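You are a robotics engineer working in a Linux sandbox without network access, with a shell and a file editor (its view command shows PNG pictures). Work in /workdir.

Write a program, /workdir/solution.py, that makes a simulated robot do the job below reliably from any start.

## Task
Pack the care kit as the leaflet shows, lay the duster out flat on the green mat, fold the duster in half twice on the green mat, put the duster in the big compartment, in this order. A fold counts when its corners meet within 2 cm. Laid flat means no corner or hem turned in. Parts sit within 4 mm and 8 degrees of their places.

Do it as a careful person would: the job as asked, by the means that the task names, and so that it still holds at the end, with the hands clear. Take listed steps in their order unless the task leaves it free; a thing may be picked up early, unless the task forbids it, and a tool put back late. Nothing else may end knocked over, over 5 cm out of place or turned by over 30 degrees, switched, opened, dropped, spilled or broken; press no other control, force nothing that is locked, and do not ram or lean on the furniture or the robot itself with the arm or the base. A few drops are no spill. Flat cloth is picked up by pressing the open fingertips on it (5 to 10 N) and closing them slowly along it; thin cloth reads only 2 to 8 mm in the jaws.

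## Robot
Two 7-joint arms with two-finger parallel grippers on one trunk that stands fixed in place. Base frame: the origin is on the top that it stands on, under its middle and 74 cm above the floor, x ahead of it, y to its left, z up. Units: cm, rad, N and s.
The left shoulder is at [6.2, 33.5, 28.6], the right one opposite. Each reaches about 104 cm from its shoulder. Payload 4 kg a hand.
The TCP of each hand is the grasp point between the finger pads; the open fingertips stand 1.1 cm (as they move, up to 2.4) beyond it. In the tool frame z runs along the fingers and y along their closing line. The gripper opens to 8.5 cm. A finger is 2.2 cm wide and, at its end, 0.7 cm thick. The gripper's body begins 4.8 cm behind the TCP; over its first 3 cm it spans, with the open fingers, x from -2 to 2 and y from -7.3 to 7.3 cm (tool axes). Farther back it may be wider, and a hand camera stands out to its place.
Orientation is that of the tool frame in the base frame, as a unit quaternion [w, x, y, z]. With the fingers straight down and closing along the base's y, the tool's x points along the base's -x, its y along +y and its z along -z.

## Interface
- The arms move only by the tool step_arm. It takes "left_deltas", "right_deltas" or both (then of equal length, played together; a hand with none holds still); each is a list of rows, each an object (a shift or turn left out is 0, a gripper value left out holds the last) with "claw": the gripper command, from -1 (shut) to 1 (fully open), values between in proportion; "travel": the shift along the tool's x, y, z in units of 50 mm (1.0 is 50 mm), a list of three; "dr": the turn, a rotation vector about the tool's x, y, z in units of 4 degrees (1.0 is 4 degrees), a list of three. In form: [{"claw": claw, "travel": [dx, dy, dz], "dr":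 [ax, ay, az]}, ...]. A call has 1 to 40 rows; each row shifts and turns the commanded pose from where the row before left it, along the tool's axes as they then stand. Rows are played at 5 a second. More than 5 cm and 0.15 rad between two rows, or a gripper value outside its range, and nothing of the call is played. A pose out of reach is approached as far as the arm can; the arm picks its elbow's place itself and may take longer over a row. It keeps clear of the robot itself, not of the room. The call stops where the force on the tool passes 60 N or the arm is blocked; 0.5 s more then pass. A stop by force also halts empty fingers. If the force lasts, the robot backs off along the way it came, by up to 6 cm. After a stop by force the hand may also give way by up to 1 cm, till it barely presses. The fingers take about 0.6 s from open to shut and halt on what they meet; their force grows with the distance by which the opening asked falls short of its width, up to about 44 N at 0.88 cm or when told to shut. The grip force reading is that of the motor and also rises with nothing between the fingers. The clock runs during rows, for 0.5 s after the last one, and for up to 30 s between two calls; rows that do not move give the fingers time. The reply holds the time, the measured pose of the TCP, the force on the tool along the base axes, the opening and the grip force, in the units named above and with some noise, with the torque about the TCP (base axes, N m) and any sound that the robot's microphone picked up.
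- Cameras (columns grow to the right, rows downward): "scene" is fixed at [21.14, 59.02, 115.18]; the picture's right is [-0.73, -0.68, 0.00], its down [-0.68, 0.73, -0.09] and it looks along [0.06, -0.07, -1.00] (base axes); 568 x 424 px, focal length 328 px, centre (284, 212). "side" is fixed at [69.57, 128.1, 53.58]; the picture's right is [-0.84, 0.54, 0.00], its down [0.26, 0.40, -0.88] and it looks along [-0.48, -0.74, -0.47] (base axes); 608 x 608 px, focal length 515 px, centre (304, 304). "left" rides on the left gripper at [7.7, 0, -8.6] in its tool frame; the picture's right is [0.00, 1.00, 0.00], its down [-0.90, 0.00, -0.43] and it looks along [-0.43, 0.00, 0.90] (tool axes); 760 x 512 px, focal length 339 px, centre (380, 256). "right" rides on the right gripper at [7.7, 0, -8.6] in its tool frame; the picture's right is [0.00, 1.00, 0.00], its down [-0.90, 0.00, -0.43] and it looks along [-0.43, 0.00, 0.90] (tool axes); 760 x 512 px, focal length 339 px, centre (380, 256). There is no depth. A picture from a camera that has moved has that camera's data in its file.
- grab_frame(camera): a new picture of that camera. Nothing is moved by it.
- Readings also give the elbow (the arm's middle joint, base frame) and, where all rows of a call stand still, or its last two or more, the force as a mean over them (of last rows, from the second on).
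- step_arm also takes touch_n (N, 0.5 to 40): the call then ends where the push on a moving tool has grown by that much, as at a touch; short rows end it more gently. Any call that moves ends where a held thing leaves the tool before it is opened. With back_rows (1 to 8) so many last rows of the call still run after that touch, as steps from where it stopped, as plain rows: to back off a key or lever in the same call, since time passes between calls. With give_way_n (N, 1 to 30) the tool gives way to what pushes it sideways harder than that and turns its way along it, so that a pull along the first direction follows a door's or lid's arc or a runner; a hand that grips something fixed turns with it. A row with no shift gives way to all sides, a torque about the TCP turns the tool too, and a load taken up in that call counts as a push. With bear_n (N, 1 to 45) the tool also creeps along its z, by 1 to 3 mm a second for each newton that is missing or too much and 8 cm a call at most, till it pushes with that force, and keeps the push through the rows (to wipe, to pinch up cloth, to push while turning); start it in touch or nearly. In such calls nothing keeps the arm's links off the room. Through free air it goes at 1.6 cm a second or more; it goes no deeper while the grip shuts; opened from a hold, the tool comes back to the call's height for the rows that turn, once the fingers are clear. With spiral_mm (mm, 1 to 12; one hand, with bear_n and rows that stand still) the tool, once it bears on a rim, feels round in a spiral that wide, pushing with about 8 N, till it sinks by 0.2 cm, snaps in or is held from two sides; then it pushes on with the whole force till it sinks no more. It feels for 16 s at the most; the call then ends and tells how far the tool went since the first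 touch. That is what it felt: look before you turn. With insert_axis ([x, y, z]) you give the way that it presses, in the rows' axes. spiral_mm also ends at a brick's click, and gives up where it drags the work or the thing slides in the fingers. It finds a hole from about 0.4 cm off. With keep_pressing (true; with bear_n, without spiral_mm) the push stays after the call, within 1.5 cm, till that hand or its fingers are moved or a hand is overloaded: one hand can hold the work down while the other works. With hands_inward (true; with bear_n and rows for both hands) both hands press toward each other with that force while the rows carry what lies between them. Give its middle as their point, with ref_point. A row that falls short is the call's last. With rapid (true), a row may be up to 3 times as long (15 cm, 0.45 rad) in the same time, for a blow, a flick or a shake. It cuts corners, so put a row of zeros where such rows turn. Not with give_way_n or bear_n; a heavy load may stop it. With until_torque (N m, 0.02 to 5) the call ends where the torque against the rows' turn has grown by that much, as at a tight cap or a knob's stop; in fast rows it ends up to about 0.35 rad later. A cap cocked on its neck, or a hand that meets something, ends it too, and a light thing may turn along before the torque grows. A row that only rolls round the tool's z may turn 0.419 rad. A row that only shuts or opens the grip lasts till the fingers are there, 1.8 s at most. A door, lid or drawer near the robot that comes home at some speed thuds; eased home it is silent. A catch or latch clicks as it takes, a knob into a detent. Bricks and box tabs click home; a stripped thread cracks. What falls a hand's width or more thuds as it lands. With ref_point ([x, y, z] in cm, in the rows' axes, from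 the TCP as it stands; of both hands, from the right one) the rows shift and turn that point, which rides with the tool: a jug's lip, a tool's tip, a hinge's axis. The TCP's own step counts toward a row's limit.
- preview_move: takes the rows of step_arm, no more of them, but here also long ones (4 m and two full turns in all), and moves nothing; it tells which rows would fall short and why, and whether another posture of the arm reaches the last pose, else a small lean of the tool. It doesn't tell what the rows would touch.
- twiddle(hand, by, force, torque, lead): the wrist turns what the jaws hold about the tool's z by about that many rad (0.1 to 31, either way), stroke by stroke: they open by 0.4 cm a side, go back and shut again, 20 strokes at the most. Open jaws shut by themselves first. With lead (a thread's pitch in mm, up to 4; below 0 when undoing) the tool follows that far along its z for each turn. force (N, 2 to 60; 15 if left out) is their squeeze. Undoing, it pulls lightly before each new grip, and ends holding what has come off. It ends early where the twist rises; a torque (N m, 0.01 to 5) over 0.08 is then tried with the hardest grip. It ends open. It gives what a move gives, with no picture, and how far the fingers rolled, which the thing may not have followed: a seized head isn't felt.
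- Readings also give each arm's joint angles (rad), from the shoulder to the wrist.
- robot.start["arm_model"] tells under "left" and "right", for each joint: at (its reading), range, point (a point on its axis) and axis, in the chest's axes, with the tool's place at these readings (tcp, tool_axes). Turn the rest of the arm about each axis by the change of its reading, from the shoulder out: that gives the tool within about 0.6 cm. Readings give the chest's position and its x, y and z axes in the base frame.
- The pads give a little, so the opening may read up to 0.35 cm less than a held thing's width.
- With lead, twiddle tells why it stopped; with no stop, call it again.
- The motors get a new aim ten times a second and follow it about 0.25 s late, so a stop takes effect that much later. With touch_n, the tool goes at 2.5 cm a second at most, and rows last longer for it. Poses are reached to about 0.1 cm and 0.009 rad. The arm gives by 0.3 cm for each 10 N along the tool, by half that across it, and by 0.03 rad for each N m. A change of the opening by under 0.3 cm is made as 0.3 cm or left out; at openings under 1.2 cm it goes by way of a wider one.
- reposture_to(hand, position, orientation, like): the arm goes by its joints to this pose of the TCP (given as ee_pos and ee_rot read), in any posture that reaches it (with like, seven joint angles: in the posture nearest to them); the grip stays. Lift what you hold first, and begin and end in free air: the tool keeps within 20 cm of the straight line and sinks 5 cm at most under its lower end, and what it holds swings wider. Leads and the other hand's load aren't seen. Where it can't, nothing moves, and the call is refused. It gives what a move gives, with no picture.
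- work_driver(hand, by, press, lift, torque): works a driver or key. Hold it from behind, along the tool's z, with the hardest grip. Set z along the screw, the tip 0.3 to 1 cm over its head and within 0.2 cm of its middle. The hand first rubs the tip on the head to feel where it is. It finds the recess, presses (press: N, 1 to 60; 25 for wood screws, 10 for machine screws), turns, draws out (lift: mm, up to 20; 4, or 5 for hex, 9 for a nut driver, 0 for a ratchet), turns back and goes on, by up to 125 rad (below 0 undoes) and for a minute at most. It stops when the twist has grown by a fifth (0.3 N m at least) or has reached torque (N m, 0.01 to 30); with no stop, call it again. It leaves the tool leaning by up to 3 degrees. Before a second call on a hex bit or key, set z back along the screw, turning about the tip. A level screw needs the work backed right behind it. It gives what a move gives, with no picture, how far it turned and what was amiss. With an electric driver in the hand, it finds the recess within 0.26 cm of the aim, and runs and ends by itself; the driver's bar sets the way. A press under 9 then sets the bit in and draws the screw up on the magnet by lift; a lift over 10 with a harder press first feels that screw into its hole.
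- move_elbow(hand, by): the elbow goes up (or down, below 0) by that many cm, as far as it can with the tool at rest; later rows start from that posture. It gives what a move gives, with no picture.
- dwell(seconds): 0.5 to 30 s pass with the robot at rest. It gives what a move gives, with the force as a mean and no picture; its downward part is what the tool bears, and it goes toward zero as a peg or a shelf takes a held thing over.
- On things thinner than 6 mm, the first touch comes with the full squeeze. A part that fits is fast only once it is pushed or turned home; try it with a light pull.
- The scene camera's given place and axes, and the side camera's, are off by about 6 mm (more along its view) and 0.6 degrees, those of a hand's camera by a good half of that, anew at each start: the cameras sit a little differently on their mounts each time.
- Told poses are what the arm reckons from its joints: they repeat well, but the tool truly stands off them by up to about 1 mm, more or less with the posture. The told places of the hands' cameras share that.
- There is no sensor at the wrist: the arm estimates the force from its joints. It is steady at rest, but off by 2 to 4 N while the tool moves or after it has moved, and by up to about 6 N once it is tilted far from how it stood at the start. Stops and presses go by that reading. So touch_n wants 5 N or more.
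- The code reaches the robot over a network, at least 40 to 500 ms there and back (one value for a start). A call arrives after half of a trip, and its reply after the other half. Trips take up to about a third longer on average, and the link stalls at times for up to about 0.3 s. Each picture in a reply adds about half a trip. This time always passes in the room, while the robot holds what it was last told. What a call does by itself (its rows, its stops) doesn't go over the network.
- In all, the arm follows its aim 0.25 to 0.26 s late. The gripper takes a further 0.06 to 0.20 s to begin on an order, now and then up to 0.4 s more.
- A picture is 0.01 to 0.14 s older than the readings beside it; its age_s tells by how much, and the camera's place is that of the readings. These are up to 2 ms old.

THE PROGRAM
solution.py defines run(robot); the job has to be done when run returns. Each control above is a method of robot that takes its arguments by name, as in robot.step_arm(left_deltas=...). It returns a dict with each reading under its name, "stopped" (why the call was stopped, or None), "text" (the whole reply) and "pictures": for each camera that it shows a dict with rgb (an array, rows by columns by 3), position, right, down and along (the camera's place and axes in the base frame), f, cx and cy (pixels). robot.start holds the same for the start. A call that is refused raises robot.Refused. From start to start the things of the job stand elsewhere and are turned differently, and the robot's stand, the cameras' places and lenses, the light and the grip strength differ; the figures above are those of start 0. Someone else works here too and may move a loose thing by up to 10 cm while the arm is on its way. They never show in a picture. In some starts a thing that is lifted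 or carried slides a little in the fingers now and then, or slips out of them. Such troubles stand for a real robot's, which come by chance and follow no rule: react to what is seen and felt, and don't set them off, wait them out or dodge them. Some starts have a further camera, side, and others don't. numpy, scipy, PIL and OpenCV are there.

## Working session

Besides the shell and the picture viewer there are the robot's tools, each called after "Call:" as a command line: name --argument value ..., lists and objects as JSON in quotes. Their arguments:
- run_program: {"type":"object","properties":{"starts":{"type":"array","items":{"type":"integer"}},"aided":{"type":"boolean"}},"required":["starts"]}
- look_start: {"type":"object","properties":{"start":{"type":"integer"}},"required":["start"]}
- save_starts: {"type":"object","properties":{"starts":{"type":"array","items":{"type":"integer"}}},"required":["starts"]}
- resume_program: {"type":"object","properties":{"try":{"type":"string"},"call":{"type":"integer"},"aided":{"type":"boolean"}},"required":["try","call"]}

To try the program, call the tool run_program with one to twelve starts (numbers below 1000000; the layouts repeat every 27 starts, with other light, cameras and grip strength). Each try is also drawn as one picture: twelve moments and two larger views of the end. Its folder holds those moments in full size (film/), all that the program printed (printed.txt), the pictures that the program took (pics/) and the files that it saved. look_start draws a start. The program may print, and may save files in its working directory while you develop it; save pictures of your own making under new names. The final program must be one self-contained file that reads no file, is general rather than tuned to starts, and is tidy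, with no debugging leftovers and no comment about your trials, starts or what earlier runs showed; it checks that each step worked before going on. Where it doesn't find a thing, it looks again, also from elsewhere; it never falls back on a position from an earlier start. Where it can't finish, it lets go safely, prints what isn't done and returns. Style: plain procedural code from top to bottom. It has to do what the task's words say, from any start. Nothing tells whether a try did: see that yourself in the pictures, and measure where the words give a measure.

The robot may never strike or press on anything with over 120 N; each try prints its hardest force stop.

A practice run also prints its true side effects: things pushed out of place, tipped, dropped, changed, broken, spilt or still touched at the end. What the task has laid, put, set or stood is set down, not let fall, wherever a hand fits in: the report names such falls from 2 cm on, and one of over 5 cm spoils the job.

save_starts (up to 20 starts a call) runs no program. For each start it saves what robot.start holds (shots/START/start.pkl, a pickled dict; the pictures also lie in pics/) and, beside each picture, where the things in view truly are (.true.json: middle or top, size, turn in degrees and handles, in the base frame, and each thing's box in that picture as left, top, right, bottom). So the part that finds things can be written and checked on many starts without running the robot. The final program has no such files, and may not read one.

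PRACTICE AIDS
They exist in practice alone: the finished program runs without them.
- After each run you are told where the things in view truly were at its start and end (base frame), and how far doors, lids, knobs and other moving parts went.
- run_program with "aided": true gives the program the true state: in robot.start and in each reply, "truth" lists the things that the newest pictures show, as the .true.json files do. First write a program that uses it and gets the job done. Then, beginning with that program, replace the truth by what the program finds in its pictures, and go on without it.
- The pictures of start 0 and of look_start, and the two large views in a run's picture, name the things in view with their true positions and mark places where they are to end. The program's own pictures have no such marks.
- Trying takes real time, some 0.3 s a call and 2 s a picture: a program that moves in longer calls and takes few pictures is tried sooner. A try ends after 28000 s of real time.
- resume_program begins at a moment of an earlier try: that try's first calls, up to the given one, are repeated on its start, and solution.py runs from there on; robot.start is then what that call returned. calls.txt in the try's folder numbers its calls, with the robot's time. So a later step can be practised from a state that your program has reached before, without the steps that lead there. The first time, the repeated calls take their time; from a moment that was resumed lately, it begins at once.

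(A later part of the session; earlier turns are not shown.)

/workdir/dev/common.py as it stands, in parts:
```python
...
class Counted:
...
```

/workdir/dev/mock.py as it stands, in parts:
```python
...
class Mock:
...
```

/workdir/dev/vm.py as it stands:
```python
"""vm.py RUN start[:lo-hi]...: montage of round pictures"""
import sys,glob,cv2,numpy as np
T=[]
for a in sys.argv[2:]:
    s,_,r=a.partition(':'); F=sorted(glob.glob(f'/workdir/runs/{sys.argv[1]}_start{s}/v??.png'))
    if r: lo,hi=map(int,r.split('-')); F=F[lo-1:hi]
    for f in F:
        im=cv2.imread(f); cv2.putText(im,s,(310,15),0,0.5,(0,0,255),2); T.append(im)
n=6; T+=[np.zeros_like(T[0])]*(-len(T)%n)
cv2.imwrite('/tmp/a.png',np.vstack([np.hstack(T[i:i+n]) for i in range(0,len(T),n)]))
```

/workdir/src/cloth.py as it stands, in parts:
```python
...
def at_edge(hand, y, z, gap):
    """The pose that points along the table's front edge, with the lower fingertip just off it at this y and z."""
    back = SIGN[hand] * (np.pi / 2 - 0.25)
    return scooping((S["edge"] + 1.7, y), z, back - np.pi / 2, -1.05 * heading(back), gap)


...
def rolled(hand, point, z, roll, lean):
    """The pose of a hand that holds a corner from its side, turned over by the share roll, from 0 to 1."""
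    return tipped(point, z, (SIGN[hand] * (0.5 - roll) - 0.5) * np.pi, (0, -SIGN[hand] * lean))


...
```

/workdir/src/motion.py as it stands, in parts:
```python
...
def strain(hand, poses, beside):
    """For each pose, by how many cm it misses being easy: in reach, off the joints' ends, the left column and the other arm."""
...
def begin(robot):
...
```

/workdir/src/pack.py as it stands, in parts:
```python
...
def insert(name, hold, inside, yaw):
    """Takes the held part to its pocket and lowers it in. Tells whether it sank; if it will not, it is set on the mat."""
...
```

```bash
cd /workdir; python3 dev/vm.py 063 82:11-22 88:1-12 83:1-9 72:1-3; grep -n "60 N\|force" runs/063_start88/log.txt | grep -v "changed by as" | cut -c1-500 | head -5; grep -A22 "ROUND 8 slid" runs/063_start83/log.txt | cut -c1-330 | tail -17
```

```text
540:[434 t939 r2070] elbow left [[-0.10 0.32 -0.77 2.33 0.27 0.65 -1.26] 936.30 [0.54 0.23 0.00 2.35 -0.10 0.63 -0.85]] [0.53 0.23 -0.01 2.35 -0.10 0.63 -0.84] [-0.36 -0.52 0.02] stops so far: 1, the hardest at 60 N
[238 t469 r1034] move {left: [[42.66 43.17 1.38 -0.25 -0.26 -1.02] [-0.03 -0.04 0.05 0.01 0.01 0.00] [0.20 -4.40 -0.40] 0.25 [-0.68 1.21 0.03 1.37 -0.56 1.53 -1.87] [36.20 58.20 43.50]], right: [[42.66 14.44 1.38 -2.89 -0.26 1.02] [-0.04 0.04 -0.63 -0.00 0.00 -0.00] [0.50 1.70 0.80] 0.84 [0.39 1.15 -0.10 1.68 -1.54 0.93 1.20] [4
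[238 t469 r1034] HOLD corners {left: [0.25 [2.32 10.90]], right: [0.84 [1.97 23.64]]}
[239 t470 r1038] move {left: [[42.66 43.17 5.38 -0.25 -0.26 -1.02] [-0.01 -0.03 0.08 0.01 0.01 0.00] [-0.20 -3.30 -1.40] 0.25 [-0.68 1.13 0.04 1.40 -0.56 1.58 -1.90] [35.20 57.31 46.70]], right: [[42.66 14.44 5.38 -2.89 -0.26 1.02] [-0.08 -0.02 -0.64 -0.00 0.00 -0.00] [1.30 1.20 -0.20] 0.84 [0.40 1.06 -0.09 1.71 -1.51 0.94 1.13]
[240 t472 r1042] move {left: [[42.66 46.17 5.38 -0.25 -0.26 -1.02] [0.01 -2.60 0.00 0.01 0.01 -0.01] [-0.30 -5.00 -0.80] 0.25 [-0.69 1.14 0.04 1.38 -0.55 1.59 -1.90] [35.21 57.59 46.19]], right: [[42.66 11.44 5.38 -2.89 -0.26 1.02] [-0.17 2.53 -0.54 0.00 -0.00 0.00] [0.60 2.40 2.00] 0.25 [0.39 1.06 -0.09 1.72 -1.51 0.95 1.14] [4
[240 t472 r1042] SHORT {left: [[42.66 46.17 5.38 -0.25 -0.26 -1.02] [42.67 43.57 5.38 -0.24 -0.25 -1.02] [-0.69 1.14 0.04 1.38 -0.55 1.59 -1.90]], right: [[42.66 11.44 5.38 -2.89 -0.26 1.02] [42.49 13.97 4.84 -2.89 -0.26 1.02] [0.39 1.06 -0.09 1.72 -1.51 0.95 1.14]]} stopped in row 4 (left hand): the force on the tool changed by
[240 t472 r1042] stretched 24.77 25.64 {left: [[-0.30 -5.00 -0.80] 0.25], right: [[0.60 2.40 2.00] 0.25]} stopped in row 4 (left hand): the force on the tool changed by as much as was asked; the commanded pose now lies on the row's line, as far along as the tool got
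[241 t480 r1066] move {left: [[17.50 57.51 4.05 -2.98 0.00 -0.30] [-0.03 0.15 0.15 -0.00 0.00 0.00] [1.10 -3.70 1.10] 0.25 [-1.63 0.69 -0.53 2.14 0.34 0.69 0.71] [3.81 59.51 61.21]], right: [[17.50 30.11 2.91 -0.16 0.00 1.08] [0.08 -0.07 -0.15 -0.00 0.00 -0.00] [3.30 1.70 0.90] 0.19 [0.61 1.44 -0.97 2.03 -0.05 -0.91 2.59] [40.71
[241 t480 r1066] DUSTER laid [[41.80 60.10 -4.20] [19.50 56.90 3.00] [17.50 31.50 2.00] [41.50 31.20 -4.10]] 0.83 top 3.80
[243 t483 r1073] move {left: [[17.50 58.70 13.87 -2.98 0.00 -0.30] [0.04 0.14 0.20 -0.01 0.00 0.01] [1.00 -1.50 -1.40] 2.51 [-1.74 0.48 -0.66 2.02 0.19 1.00 0.83] [2.09 51.79 66.01]], right: [[17.50 26.58 10.79 -0.16 0.00 1.08] [0.10 0.03 -0.07 -0.00 -0.00 -0.01] [1.80 -1.50 -1.40] 2.51 [0.54 1.23 -1.05 2.18 -0.19 -0.89 2.57] [4
[244 t487 r1077] move {right: [[32.14 -17.91 21.99 -1.57 -0.06 -0.04] [0.11 0.04 0.20 -0.00 -0.01 -0.00] [-1.00 1.30 1.20] 2.51 [0.69 0.15 0.20 2.00 -0.03 1.07 1.09] [11.19 -29.39 70.20]]} None
[245 t491 r1080] move {left: [[32.28 51.73 34.97 -1.57 -0.12 -0.10] [-0.01 0.05 -0.01 -0.00 0.00 0.01] [0.70 -1.20 0.40] 8.49 [-1.10 0.18 -0.56 1.57 0.08 1.57 -1.04] [8.69 39.60 70.11]]} None
[247 t495 r1083] move {left: [[36.05 12.47 35.00 -3.14 -0.02 0.01] [-0.18 -0.08 -0.26 -0.00 -0.01 0.01] [-0.80 -0.70 -0.30] 8.49 [-0.21 0.30 -1.09 1.54 0.26 1.49 -0.88] [17.48 36.40 68.90]]} None
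[248 t498 r1086] elbow left [[-0.21 0.30 -1.09 1.54 0.26 1.49 -0.88] 494.80 [0.61 0.15 0.00 1.57 0.00 1.46 -0.60]] [0.58 0.15 -0.02 1.57 0.01 1.46 -0.60] [-0.29 -0.64 0.01] 
[249 t498 r1087] SEEN 0 0 open 0.88 top 2.00 dist [25.22 38.97 28.90 28.30 37.46 25.50] z [-4.10 2.00 1.30 -4.00] mid [11.30 -2.68] [[41.80 60.10 -4.10] [16.60 59.10 2.00] [16.10 30.80 1.30] [41.60 31.20 -4.00]]
[249 t498 r1087] shape? [29.80 29.80] 0.83 1.00 [-4.91 -0.73 -4.57 -0.27] [0.41 0.27 0.14 0.92]
[249 t498 r1087] ROUND 9 hem
[250 t503 r1091] move {left: [[36.20 55.62 12.85 -1.64 0.00 0.00] [0.08 -0.18 0.03 -0.00 -0.00 -0.00] [0.90 -0.50 -0.50] 0.00 [-0.27 0.44 0.50 2.01 -0.29 0.77 -0.55] [23.22 38.38 66.61]]} None
```

View /tmp/a.png

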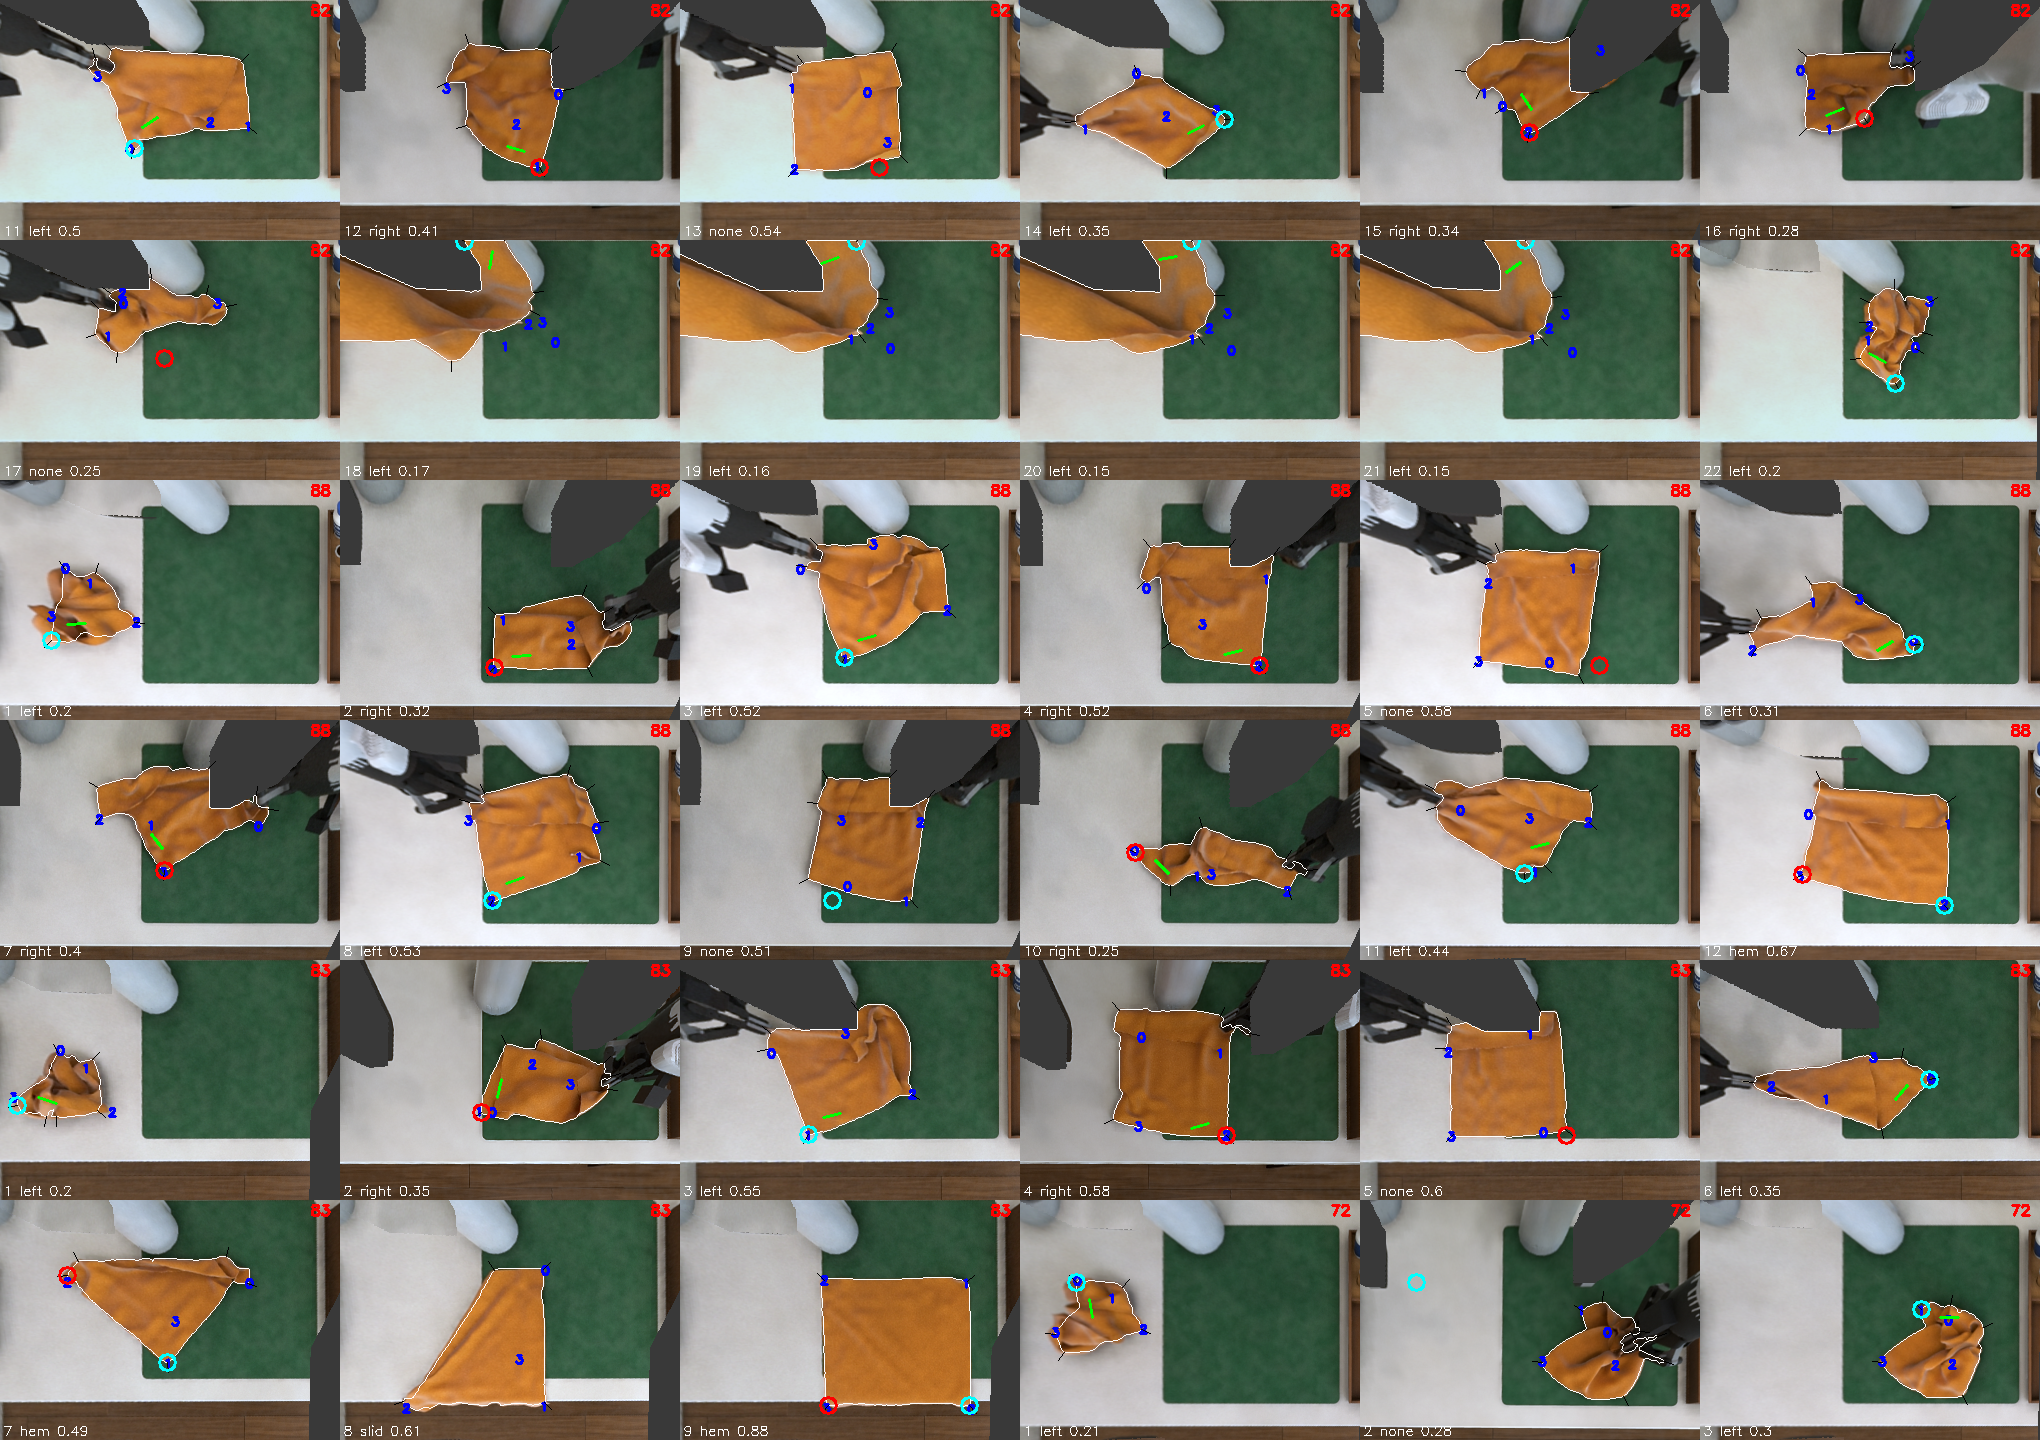

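```bash
cd /workdir; grep -A7 "ROUND 17 none" runs/063_start82/log.txt | cut -c1-260; echo; grep -A14 "ROUND 2[34] " runs/063_start88/log.txt | cut -c1-420 | head -40; cat > /tmp/t.py <<'EOF'
import sys; sys.path.insert(0,'/workdir/dev')
from mock import *
os.makedirs('/tmp/m',exist_ok=True); os.chdir('/tmp/m')
G.begin(G.Counted(Mock())); S=G.S
L=G.rolled('left',(13,57),1.8,.95,.3)
for y in (27.5,29,30.5,32):
  print(y,[[round(G.strain('right',G.rolled('right',(x,y),1.8,0.95,1.08)[None],b)[0],1) for x in (12,13,14,15,16,17)] for b in (L,G.at_edge('left',45,4,0))])
EOF
python3 /tmp/t.py
```

```text
[351 t830 r1829] ROUND 17 none
[353 t834 r1838] move {left: [[33.60 53.36 44.96 -1.57 -0.09 -0.05] [0.06 0.04 0.07 -0.01 0.01 0.00] [1.60 0.30 1.40] 2.96 [-0.22 0.16 0.51 1.25 -0.06 1.85 -0.84] [12.58 35.11 70.11]]} None
[354 t836 r1844] move {left: [[32.00 68.00 28.00 -2.20 0.00 0.00] [0.07 0.05 -0.01 -0.00 0.00 -0.00] [0.00 0.10 -0.20] 2.96 [-0.63 0.34 0.42 1.55 -0.15 1.28 0.14] [17.20 41.99 68.08]]} None
[355 t840 r1859] move {right: [[24.46 9.03 3.85 -3.34 0.00 0.00] [-4.64 26.19 30.19 0.00 -0.00 0.25] [0.40 -1.30 0.20] 0.20 [1.42 0.84 0.32 0.49 -0.32 1.58 -1.48] [11.28 -1.79 56.40]]} None
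[355 t840 r1859] SHORT {right: [[24.46 9.03 3.85 -3.34 0.00 0.00] [19.82 35.22 34.04 -3.34 -0.00 0.25] [1.42 0.84 0.32 0.49 -0.32 1.58 -1.48]]} None right hand out of reach, approached as far as the arm can: row 13 (row 13: the arm would meet the other arm; sh
[355 t840 r1859] DUSTER trailed [[21.50 45.20 12.90] [22.90 30.20 24.60] [12.50 35.90 16.80] [15.40 33.70 5.20]] 0.21 top 32.70
[357 t843 r1865] move {left: [[32.00 68.00 38.00 -2.20 0.00 0.00] [0.04 -0.01 0.07 -0.00 0.00 0.00] [1.40 -0.40 -0.20] 2.96 [-0.64 0.30 0.44 1.29 -0.13 1.58 0.12] [15.79 40.99 68.68]]} None
[358 t845 r1871] move {left: [[33.17 53.23 34.99 -1.57 -0.07 -0.08] [0.04 0.02 0.01 -0.00 0.00 0.00] [1.20 0.20 0.90] 8.52 [-0.31 0.14 0.41 1.58 -0.07 1.54 -0.84] [11.81 35.51 70.20]]} None

[420 t903 r1973] ROUND 23 right
[421 t906 r1980] move {right: [[31.37 13.53 12.43 -3.82 0.00 0.00] [-0.14 -0.04 -0.75 -0.01 0.01 0.00] [-0.30 0.10 -0.30] 4.00 [1.28 0.71 0.35 1.50 -0.27 0.97 -1.54] [14.49 -6.70 60.29]]} None
[422 t907 r1983] move {right: [[31.37 13.53 7.43 -3.82 0.00 0.00] [-0.16 -0.01 -0.71 -0.01 0.00 0.00] [0.10 0.20 0.60] 4.00 [1.26 0.79 0.33 1.54 -0.30 0.86 -1.52] [15.52 -4.61 58.11]]} None
[423 t909 r1986] move {right: [[31.37 13.53 2.43 -3.82 0.00 0.00] [-0.06 0.07 -0.06 -0.01 0.00 0.00] [-2.60 -2.80 11.70] 4.03 [1.25 0.86 0.30 1.55 -0.32 0.77 -1.50] [16.59 -2.81 55.90]]} None
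[424 t913 r1996] move {right: [[31.37 13.53 2.37 -3.82 0.00 0.00] [-0.05 0.18 0.20 -0.01 0.01 0.00] [-2.00 1.00 6.90] 0.25 [1.25 0.86 0.30 1.55 -0.32 0.77 -1.50] [16.49 -2.81 56.01]]} None
[424 t913 r1996] pinched {right: [0.25 6.90 0.22]}
[425 t914 r1999] move {right: [[31.37 13.53 4.85 -3.82 0.00 0.00] [-0.12 -0.02 -0.21 -0.00 0.01 0.00] [-1.20 1.50 -0.80] 0.25 [1.26 0.82 0.31 1.55 -0.31 0.81 -1.51] [16.10 -3.79 57.19]]} None
[425 t914 r1999] HOLD lifted {left: [0.14 [1.62 15.98]], right: [0.25 [4.85 5.16]]}
[426 t917 r2009] move {left: [[36.78 40.77 34.32 -1.49 -0.16 -0.06] [-0.10 0.09 -0.08 0.00 0.00 0.00] [0.50 -1.40 1.70] 0.14 [-0.28 0.14 -0.01 1.61 -0.02 1.56 -1.38] [11.50 35.10 70.19]], right: [[36.41 9.85 34.35 -3.88 0.00 0.00] [0.01 0.10 -0.08 -0.00 -0.00 0.00] [-1.60 1.30 -0.10] 0.25 [1.15 0.54 0.40 1.04 -0.20 1.59 -1.55] [15.42 -13.41 64.60]]} None
[427 t920 r2016] move {left: [[36.78 44.38 34.32 -1.49 -0.16 -0.06] [0.03 -0.55 -0.14 -0.00 0.00 -0.01] [0.30 -5.50 1.00] 0.14 [-0.34 0.17 0.03 1.58 -0.02 1.57 -1.28] [12.40 35.80 70.11]], right: [[36.41 6.23 34.35 -3.88 0.00 0.00] [-0.17 0.80 0.02 0.01 0.00 0.01] [-0.90 5.50 -0.10] 0.25 [1.15 0.46 0.40 1.17 -0.18 1.53 -1.51] [14.31 -15.99 66.21]]} stopped in row 10 (right hand): the force on the tool changed by as m
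[427 t920 r2016] SHORT {left: [[36.78 44.38 34.32 -1.49 -0.16 -0.06] [36.81 43.83 34.18 -1.50 -0.16 -0.08] [-0.34 0.17 0.03 1.58 -0.02 1.57 -1.28]], right: [[36.41 6.23 34.35 -3.88 0.00 0.00] [36.24 7.03 34.37 -3.87 0.00 0.01] [1.15 0.46 0.40 1.17 -0.18 1.53 -1.51]]} stopped in row 10 (right hand): the force on the tool changed by as much as was asked; the commanded pose now lies on the row's line, as far along as th
[427 t920 r2016] stretched 30.78 36.59 {left: [[0.30 -5.50 1.00] 0.14], right: [[-0.90 5.50 -0.10] 0.25]} stopped in row 10 (right hand): the force on the tool changed by as much as was asked; the commanded pose now lies on the row's line, as far along as the tool got
[427 t920 r2016] DUSTER hanging [[32.00 27.10 15.50] [36.30 45.10 31.30] [39.00 22.00 18.30] [38.20 4.20 28.30]] 0.26 top 33.00
[428 t927 r2035] move {left: [[16.16 39.87 4.08 -1.94 -0.19 -0.49] [-0.17 0.42 -0.01 0.00 -0.00 0.01] [0.70 -3.10 -0.80] 0.14 [-1.13 0.66 -0.25 2.45 0.01 0.55 -0.31] [16.41 56.49 61.90]], right: [[15.91 3.65 3.85 -3.88 0.00 0.00] [0.00 -0.33 0.17 -0.00 -0.00 -0.01] [-1.70 3.20 0.90] 0.25 [1.52 0.62 0.30 2.09 -0.37 0.50 -1.69] [7.82 -8.62 62.82]]} None
[430 t929 r2043] move {left: [[16.89 41.73 13.55 -1.94 -0.19 -0.49] [-0.16 0.30 0.00 0.01 -0.00 0.01] [1.00 -0.50 -0.90] 0.58 [-1.18 0.35 -0.28 2.32 -0.05 0.98 -0.27] [10.89 46.61 68.11]]} None
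--
[432 t932 r2053] ROUND 24 left
[433 t936 r2064] move {left: [[26.36 18.65 12.50 -2.75 -0.07 -0.03] [-0.16 0.33 -0.24 0.00 -0.01 0.01] [1.20 -0.80 1.30] 4.03 [-0.10 0.32 -0.77 2.33 0.27 0.65 -1.26] [18.80 35.10 68.60]]} None
[434 t939 r2070] elbow left [[-0.10 0.32 -0.77 2.33 0.27 0.65 -1.26] 936.30 [0.54 0.23 0.00 2.35 -0.10 0.63 -0.85]] [0.53 0.23 -0.01 2.35 -0.10 0.63 -0.84] [-0.36 -0.52 0.02] stops so far: 1, the hardest at 60 N
[435 t941 r2075] move {left: [[26.36 18.65 7.50 -2.75 -0.07 -0.03] [0.07 -0.09 0.03 0.00 0.00 0.00] [1.40 -0.90 1.00] 4.03 [0.52 0.37 -0.02 2.41 -0.12 0.41 -0.82] [19.39 25.91 67.78]]} None
[436 t943 r2079] move {left: [[26.36 18.65 2.50 -2.75 -0.07 -0.03] [0.10 -0.05 0.15 0.00 0.00 0.00] [0.60 -0.10 6.40] 4.03 [0.50 0.55 -0.05 2.45 -0.15 0.19 -0.79] [25.40 23.09 64.60]]} None
[437 t946 r2091] move {left: [[26.37 18.65 2.44 -2.75 -0.07 -0.03] [0.07 -0.05 0.26 0.01 -0.00 -0.00] [-0.60 -0.70 4.80] 0.32 [0.48 0.54 -0.06 2.45 -0.15 0.19 -0.79] [25.50 23.41 64.60]]} None
[437 t946 r2091] pinched {left: [0.32 4.80 0.27]}
[438 t948 r2096] move {left: [[26.37 18.65 4.93 -2.75 -0.07 -0.03] [0.04 -0.01 0.08 0.01 -0.00 -0.00] [1.70 -0.30 -0.10] 0.32 [0.50 0.46 -0.04 2.44 -0.15 0.29 -0.79] [22.60 24.59 66.30]]} None
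[438 t948 r2096] HOLD lifted {left: [0.32 [5.28 5.43]], right: [0.25 [4.34 20.93]]}
[439 t951 r2110] move {left: [[36.87 34.31 34.31 -2.14 -0.20 0.00] [-0.05 -0.02 0.06 -0.01 0.00 0.00] [1.70 -0.40 1.40] 0.29 [0.28 0.14 0.37 1.62 -0.03 1.59 -0.90] [11.98 31.90 70.21]], right: [[36.41 16.16 34.35 -3.28 0.00 0.00] [0.07 -0.19 -0.01 -0.01 -0.00 -0.01] [-1.40 0.00 -0.50] 0.25 [1.14 0.69 0.33 0.75 -0.21 1.73 -1.05] [17.89 -8.70 60.79]]} None
[440 t953 r2116] move {left: [[36.87 44.23 34.31 -2.14 -0.20 0.00] [-0.03 -8.91 0.01 -0.01 -0.00 0.00] [0.40 -3.40 1.40] 0.29 [0.26 0.14 0.38 1.61 -0.03 1.59 -0.87] [12.08 32.02 70.20]], right: [[36.41 6.23 34.35 -3.28 0.00 0.00] [0.02 8.57 -0.02 0.00 -0.00 -0.00] [-0.90 3.00 -0.50] 0.25 [1.14 0.65 0.33 0.83 -0.20 1.69 -1.03] [17.40 -9.80 61.81]]} stopped in row 6 (right hand): the force on the tool changed by as muc
[440 t953 r2116] SHORT {left: [[36.87 44.23 34.31 -2.14 -0.20 0.00] [36.84 35.32 34.32 -2.14 -0.20 0.00] [0.26 0.14 0.38 1.61 -0.03 1.59 -0.87]], right: [[36.41 6.23 34.35 -3.28 0.00 0.00] [36.43 14.80 34.33 -3.28 -0.00 -0.00] [1.14 0.65 0.33 0.83 -0.20 1.69 -1.03]]} stopped in row 6 (right hand): the force on the tool changed by as much as was asked; the commanded pose now lies on the row's line, as far along as the
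[440 t953 r2116] stretched 18.15 20.53 {left: [[0.40 -3.40 1.40] 0.29], right: [[-0.90 3.00 -0.50] 0.25]} stopped in row 6 (right hand): the force on the tool changed by as much as was asked; the commanded pose now lies on the row's line, as far along as the tool got
[440 t953 r2116] DUSTER hanging [[38.40 40.30 31.40] [34.80 35.60 12.10] [38.10 36.10 28.60] [39.70 13.50 28.20]] 0.20 top 33.20
[441 t958 r2136] move {left: [[16.27 39.81 4.08 -2.14 -0.28 -0.44] [0.08 0.13 0.08 0.01 0.01 -0.00] [1.60 -0.10 -0.60] 0.29 [-0.71 0.64 0.16 2.44 -0.30 0.61 0.15] [24.69 49.92 62.30]], right: [[15.94 19.70 3.93 -3.28 -0.07 0.01] [0.04 -0.14 0.08 -0.00 0.00 -0.00] [-1.10 0.10 1.00] 0.25 [1.47 0.84 0.23 1.51 -0.33 0.84 -1.24] [9.61 -1.80 56.60]]} NoneTraceback (most recent call last):
  File "/tmp/t.py", line 7, in <module>
    print(y,[[round(G.strain('right',G.rolled('right',(x,y),1.8,0.95,1.08)[None],b)[0],1) for x in (12,13,14,15,16,17)] for b in (L,G.at_edge('left',45,4,0))])
                                                                                                                                    ~~~~~~~~~^^^^^^^^^^^^^^^
  File "/workdir/solution.py", line 1294, in at_edge
    return scooping((S["edge"] + 1.7, y), z, back - np.pi / 2, -1.05 * heading(back), gap)
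                     ~^^^^^^^^
KeyError: 'edge'
```

```bash
cd /workdir; grep -n "stopped in\|blocked" runs/063_start88/log.txt | grep -v "changed by as" | cut -c1-600 | head; grep -n "elbow" runs/063_start88/log.txt | cut -c1-40,150-300 | tail -8;  sed -i "s/^L=G/S['edge']=40.3; L=G/" /tmp/t.py; python3 /tmp/t.py; cat runs/063_start88/calls.txt | sed -n 395,402p
```

```text
55:[27 t51 r60] elbow left [[-1.38 0.60 4] [0.61 -0.29 0.09] 
338:[260 t520 r1297] elbow right [[1.51 11 -1.96] [-0.39 0.22 0.07] 
353:[271 t549 r1394] elbow left [[-1.33  1.60 -1.04] [0.29 -0.52 0.00] 
416:[328 t686 r1631] elbow right [[0.11 .05 0.85] [-0.24 0.65 0.00] 
540:[434 t939 r2070] elbow left [[-0.10 .63 -0.84] [-0.36 -0.52 0.02] stops so far: 1, the hardest at 60 N
27.5 [[np.float64(0.0), np.float64(0.0), np.float64(0.0), np.float64(0.0), np.float64(0.0), np.float64(0.0)], [np.float64(0.0), np.float64(0.0), np.float64(0.0), np.float64(0.0), np.float64(0.0), np.float64(0.0)]]
29 [[np.float64(0.0), np.float64(0.0), np.float64(0.0), np.float64(0.0), np.float64(0.0), np.float64(0.0)], [np.float64(0.0), np.float64(0.0), np.float64(0.0), np.float64(0.0), np.float64(0.0), np.float64(0.0)]]
30.5 [[np.float64(0.0), np.float64(0.0), np.float64(0.0), np.float64(0.0), np.float64(0.0), np.float64(0.0)], [np.float64(0.0), np.float64(0.0), np.float64(0.0), np.float64(0.0), np.float64(0.0), np.float64(0.0)]]
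32 [[np.float64(0.8), np.float64(0.4), np.float64(0.4), np.float64(0.3), np.float64(0.1), np.float64(0.0)], [np.float64(0.8), np.float64(0.4), np.float64(0.4), np.float64(0.3), np.float64(0.1), np.float64(0.0)]]
395 841.7 s grab_frame
396 847.0 s step_arm
397 848.2 s step_arm
398 850.5 s step_arm
399 854.7 s step_arm
400 856.0 s step_arm
401 857.2 s step_arm
402 859.0 s step_arm
```

```bash
cd /workdir && wc -l src/*.py && cat src/head.py src/motion.py
```

```text
  566 src/cloth.py
   17 src/head.py
   48 src/kin.py
  210 src/kit.py
   34 src/main.py
  269 src/motion.py
   35 src/move0.py
  308 src/pack.py
  118 src/see.py
 1605 total
import collections
import contextlib
import functools
import itertools

import cv2
import numpy as np
from scipy import ndimage, optimize
from scipy.spatial import distance
from scipy.spatial.transform import Rotation

HANDS = ("left", "right")
S = {}


class Unfinished(Exception):
    """A step that could not be done."""

# ---------------------------------------------------------------- poses and moves
# A pose is [x, y, z, yaw, lean_x, lean_y]: the fingers point down, tipped toward the lean by its length in rad.
# At yaw 0 the hand camera looks toward +x and the fingers close along y.

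UPPER_ARM, FOREARM, WRIST, TIP = 42.1, 31.4, 31.0, 2.35
HAND_SPOTS = np.array([[0, 0, -WRIST], [0, 0, -23], [0, 0, -16], [0, 0, -9], [0, 4, -6], [0, -4, -6], [7.7, 0, -8.6], [0, 0, 0]])
OFF_COLUMN = np.array([17, 15, 13.5, 10.5, 9.3, 9.3, 10.5, 7.5])
RADII = np.array([6.5, 6, 5.5, 4.8, 3, 3, 4, 2] + [6.5] * 6)


def rot(v):
    return Rotation.from_rotvec(np.asarray(v, float)).as_matrix()


def rotvec(R):
    return Rotation.from_matrix(R).as_rotvec()


def unit(v):
    v = np.asarray(v, float)
    return v / (np.linalg.norm(v) + 1e-12)


def heading(angle):
    return np.array([np.cos(angle), np.sin(angle)])


def bearing(v):
    return np.arctan2(v[1], v[0])


def wrap(angle, period=2 * np.pi):
    return (angle + period / 2) % period - period / 2


def pose(xy, z, yaw, lean=(0, 0)):
    return np.array([xy[0], xy[1], z, yaw, lean[0], lean[1]], float)


def raised(p, dz):
    return p + [0, 0, dz, 0, 0, 0]


def shifted(p, xy):
    return p + [xy[0], xy[1], 0, 0, 0, 0]


def axes(p):
    return rot([p[5], -p[4], 0]) @ rot([0, 0, p[3]]) @ np.diag([-1.0, 1.0, -1.0])


def place_of(numbers):
    """The place for a shift and a rotation vector, six numbers in all."""
    place = np.eye(4)
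    place[:3, :3], place[:3, 3] = rot(numbers[3:]), numbers[:3]
    return place


def flat_place(xy, z, yaw):
    return place_of([xy[0], xy[1], z, 0, 0, yaw])


def carried(place, points):
    return np.asarray(points, float) @ place[:3, :3].T + place[:3, 3]


def fingertips(gap):
    """How far the fingertips stand beyond the TCP at this opening."""
    return np.sqrt(5.7 ** 2 - (gap / 2 - 0.6) ** 2) - 3.3


def tips_of(p):
    return p[:3] + TIP * axes(p)[:, 2]


def tool_place(p):
    place = np.eye(4)
    place[:3, :3], place[:3, 3] = axes(p), p[:3]
    return place


def pose_of(xyz, R, yaw_near):
    lean = unit(R[:2, 2]) * np.arctan2(np.linalg.norm(R[:2, 2]), -R[2, 2])
    yaw = bearing(-(rot([-lean[1], lean[0], 0]) @ R)[:, 0])
    return pose(xyz, xyz[2], yaw_near + wrap(yaw - yaw_near), lean)


def measured(hand):
    """The pose that the arm reports, with the yaw unwound to match its last joint."""
    reply = S["reply"]
    xyz = np.array(reply[hand + "_ee_pos"])
    R = Rotation.from_quat(np.roll(reply[hand + "_ee_rot"], -1)).as_matrix()
    joint = reply[hand + "_joint angles"][6] * (-1 if hand == "left" else 1)
    return pose_of(xyz, R, bearing(xyz - WRIST * R[:, 2] - S["shoulder"][hand]) - np.pi + joint)


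def opening(hand):
    return S["reply"][hand + "_opening"]


def force(hand):
    return np.array(S["reply"][hand + "_contact_force"])


def rows_along(poses, gaps=None):
    """step_arm rows that lead through the poses, one row for each after the first."""
    rows = []
    for i in range(1, len(poses)):
        R = axes(poses[i - 1])
        row = {"travel": (R.T @ (poses[i][:3] - poses[i - 1][:3]) / 5).tolist(),
               "dr": (rotvec(R.T @ axes(poses[i])) / np.radians(4)).tolist()}
        if gaps is not None:
            row["claw"] = float(np.clip(gaps[i - 1] / 4.25 - 1, -1, 1))
        rows.append(row)
    return rows


def move(paths, step=4.0, gap=None, **options):
    """Plays straight legs through each hand's waypoints, the hands in step. Tells whether no stop came."""
    paths = {h: np.vstack([S["aim"][h], p]) for h, p in paths.items()}
    dense = {h: [p[0]] for h, p in paths.items()}
    for leg in range(1, len(next(iter(paths.values())))):
        count = max(1, int(np.ceil(row_count(np.array([p[leg] - p[leg - 1] for p in paths.values()]), step).max() - 1e-6)))
        while max(np.linalg.norm(rotvec(axes(a).T @ axes(b))) for p in paths.values()
                  for a, b in itertools.pairwise(np.linspace(p[leg - 1], p[leg], count + 1))) > 0.148:
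            count += 1
        for h, p in paths.items():
            dense[h] += list(np.linspace(p[leg - 1], p[leg], count + 1)[1:])
    total = len(next(iter(dense.values()))) - 1
    gaps = None if gap is None else np.interp(np.linspace(0, 1, total), np.linspace(0, 1, np.size(gap)), np.ravel(gap))
    rows = {h: rows_along(d, gaps) for h, d in dense.items()}
    for first in range(0, total, 40):
        S["reply"] = S["robot"].step_arm(**{h + "_deltas": r[first:first + 40] for h, r in rows.items()}, **options)
        short = False
        for h in paths:
            S["aim"][h] = dense[h][min(first + 40, total)]
            off = measured(h) - S["aim"][h]
            short |= np.linalg.norm(off[:3]) > 1.2 or np.abs(off[3:]).max() > 0.08
        log("move", {h: (S["aim"][h], measured(h) - S["aim"][h], force(h), opening(h), S["reply"][h + "_joint angles"], S["reply"][h + "_elbow"]) for h in paths}, S["reply"]["stopped"])  # DEV
        trace({h: (dense[h][first:first + 41], S["reply"][h + "_joint angles"]) for h in paths})  # DEV
        if S["reply"]["stopped"] or short:
            log("SHORT", {h: (S["aim"][h], measured(h), S["reply"][h + "_joint angles"]) for h in paths}, S["reply"]["stopped"], remarks())  # DEV
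            for h in paths:
                S["aim"][h] = measured(h)
            return False
    return True


def grip(hands, gap):
    S["reply"] = S["robot"].step_arm(**{h + "_deltas": [{"claw": float(np.clip(gap / 4.25 - 1, -1, 1))}] for h in hands})


def other(hand):
    return HANDS[hand == "left"]


def placed(poses, spots):
    """Where the spots of the tool lie at each of the poses."""
    zero = np.zeros(len(poses))
    R = (Rotation.from_rotvec(np.c_[poses[:, 5], -poses[:, 4], zero]) * Rotation.from_rotvec(np.c_[zero, zero, poses[:, 3]])).as_matrix()
    return poses[:, None, :3] + (np.asarray(spots) * [-1, 1, -1]) @ R.transpose(0, 2, 1)


def skeleton(hand, poses):
    """Points along the arm at each pose, with the elbow up: the wrist comes first and the elbow last."""
    spots, top = placed(poses, HAND_SPOTS), S["shoulder"][hand]
    wrist = spots[:, 0]
    reach = np.linalg.norm(wrist - top, axis=1, keepdims=True)
    out = (wrist - top) / reach
    up = ([0, 0, 1] - out * out[:, 2:]) / np.sqrt(1.0001 - out[:, 2:] ** 2)
    along = np.clip((UPPER_ARM ** 2 - FOREARM ** 2 + reach ** 2) / (2 * reach), 0, UPPER_ARM)
    elbow = top + along * out + np.sqrt(UPPER_ARM ** 2 - along ** 2) * up
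    links = [end + (elbow - end) * share for end, share in ((top, 0.25), (top, 0.5), (top, 0.75), (wrist, 0.33), (wrist, 0.67), (top, 1))]
    return np.concatenate([spots, np.stack(links, 1)], 1)


def strain(hand, poses, beside):
    """For each pose, by how many cm it misses being easy: in reach, off the joints' ends, the left column and the other arm."""
    arm, top = skeleton(hand, poses), S["shoulder"][hand]
    wrist = arm[:, 0] - top
    reach = np.linalg.norm(wrist, axis=1)
    forward = np.sum((arm[:, -1] - top)[:, :2] * heading(bearing(wrist.T)).T, axis=1)
    turn = np.abs(poses[:, 3] - bearing(wrist.T) + np.pi)
    spots = arm[:, :len(HAND_SPOTS)]
    bend = np.sum((arm[:, -1] - spots[:, 0]) * (spots[:, -1] - spots[:, 0]), axis=1) / FOREARM
    column = (OFF_COLUMN - np.linalg.norm(spots[..., :2] - S["shoulder"]["left"][:2], axis=2)) * (spots[..., 2] < 42)
    apart = distance.cdist(arm.reshape(-1, 3), skeleton(other(hand), beside[None])[0]).reshape(len(poses), len(RADII), -1)
    overlap = (RADII + RADII[:, None] - apart).max((1, 2))
    return np.maximum(0, [26.5 - reach, reach - 71.5, 6 - forward, 30 * (turn - 2.75), bend - 11, column.max(1), overlap]).sum(0)


def eased(hand, p, beside):
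    """The pose, leaned about the fingertips as little as is needed to make it easy."""
    if strain(hand, p[None], beside)[0] == 0:
        return p
    best = p
    for size in (1.1, 0.25, 0.06):
        poses = np.tile(best, (121, 1))
        poses[:, 4:] += np.mgrid[-1:1:11j, -1:1:11j].reshape(2, -1).T * size
        poses[:, :3] += tips_of(p) - placed(poses, [(0, 0, TIP)])[:, 0]
        best = poses[np.argmin(strain(hand, poses, beside) + 4 * np.sum((poses[:, 4:] - p[4:]) ** 2, axis=1))]
    return best


def both_eased(poses):
    """The poses of one hand or of both, eased with the other hand where it will be."""
    now = dict(S["aim"], **poses)
    for hand in sorted(poses, reverse=True) * len(poses):
        now[hand] = eased(hand, poses[hand], now[other(hand)])
    return {hand: now[hand] for hand in poses}


def glide(paths, step=4.0, **options):
    """Like move, but the hands lean on the way wherever they have to."""
    out = {h: [S["aim"][h]] for h in paths}
    full = {h: [S["aim"][h]] + list(p) for h, p in paths.items()}
    for leg in range(1, len(next(iter(full.values())))):
        spans = np.array([p[leg] - p[leg - 1] for p in full.values()])
        shares = np.linspace(0, 1, 1 + int(np.ceil(row_count(spans, 2.5).max() / 2 + 1e-6)))[1:]
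        marks = [both_eased({h: p[leg - 1] + t * (p[leg] - p[leg - 1]) for h, p in full.items()}) for t in shares]
        marks = {h: np.array([out[h][-1]] + [m[h] for m in marks]) for h in paths}
        cost = np.r_[0, np.cumsum(np.max([row_count(np.diff(m, axis=0), step) for m in marks.values()], axis=0) + 1e-9)]
        at = np.linspace(0, cost[-1], int(np.ceil(cost[-1])) + 1)[1:]
        for h, m in marks.items():
            out[h] += list(np.column_stack([np.interp(at, cost, m[:, k]) for k in range(6)]))
    return move({h: p[1:] for h, p in out.items()}, step=4.9, **options)


def row_count(spans, step):
    return np.maximum(np.linalg.norm(spans[:, :3], axis=1) / step, np.linalg.norm(spans[:, 3:], axis=1) / 0.135)


def joint_signs(hand):
    return np.array([1, 1, -1, 1, -1, 1, -1]) * np.where(np.arange(7) % 2, 1, 1 if hand == "right" else -1)


def chain(angles):
    """The turn made by joints that roll and bend in turn."""
    return functools.reduce(np.matmul, [rot((0, q, 0) if k % 2 else (0, 0, q)) for k, q in enumerate(angles)])


def raise_elbows():
    """Brings an elbow that has swung aside back over its arm. The hand has to be in free air."""
    for hand in HANDS:
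        now, joints = measured(hand), S["reply"][hand + "_joint angles"]
        wrist, elbow = skeleton(hand, now[None])[0, [0, -1]] - S["shoulder"][hand]
        if np.linalg.norm(elbow + S["shoulder"][hand] - S["reply"][hand + "_elbow"]) > 7 and now[2] > 9:
            out, signs = unit(wrist[:2]), joint_signs(hand)
            like = [bearing(out), np.arctan2(elbow[:2] @ out, elbow[2]), 0, np.arccos(unit(elbow) @ unit(wrist - elbow))]
            roll, bend, spin = Rotation.from_matrix(chain(like).T @ chain(signs * joints)).as_euler("ZYZ")
            if abs(roll) > np.pi / 2:
                roll, bend, spin = wrap(roll + np.pi), -bend, wrap(spin + np.pi)
            before = joints, S["reply"]["clock"], signs * (like + [roll, bend, spin])  # DEV
            with contextlib.suppress(S["robot"].Refused):
                S["reply"] = S["robot"].reposture_to(hand=hand, position=S["reply"][hand + "_ee_pos"], orientation=S["reply"][hand + "_ee_rot"],
                                                     like=(signs * (like + [roll, bend, spin])).tolist())
            S["aim"][hand] = measured(hand)
            log("elbow", hand, before, S["reply"][hand + "_joint angles"], elbow + S["shoulder"][hand] - S["reply"][hand + "_elbow"], remarks())  # DEV


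def begin(robot):
    S.update(robot=robot, reply=robot.start, mount={}, white={}, shoulder={})
    for hand in HANDS:
        joints = np.add(robot.start["arm_model"][hand]["point"], robot.start["chest position"])
        S["shoulder"][hand] = np.r_[joints[0, :2], joints[1, 2]]
    S["aim"] = {hand: measured(hand) for hand in HANDS}
```

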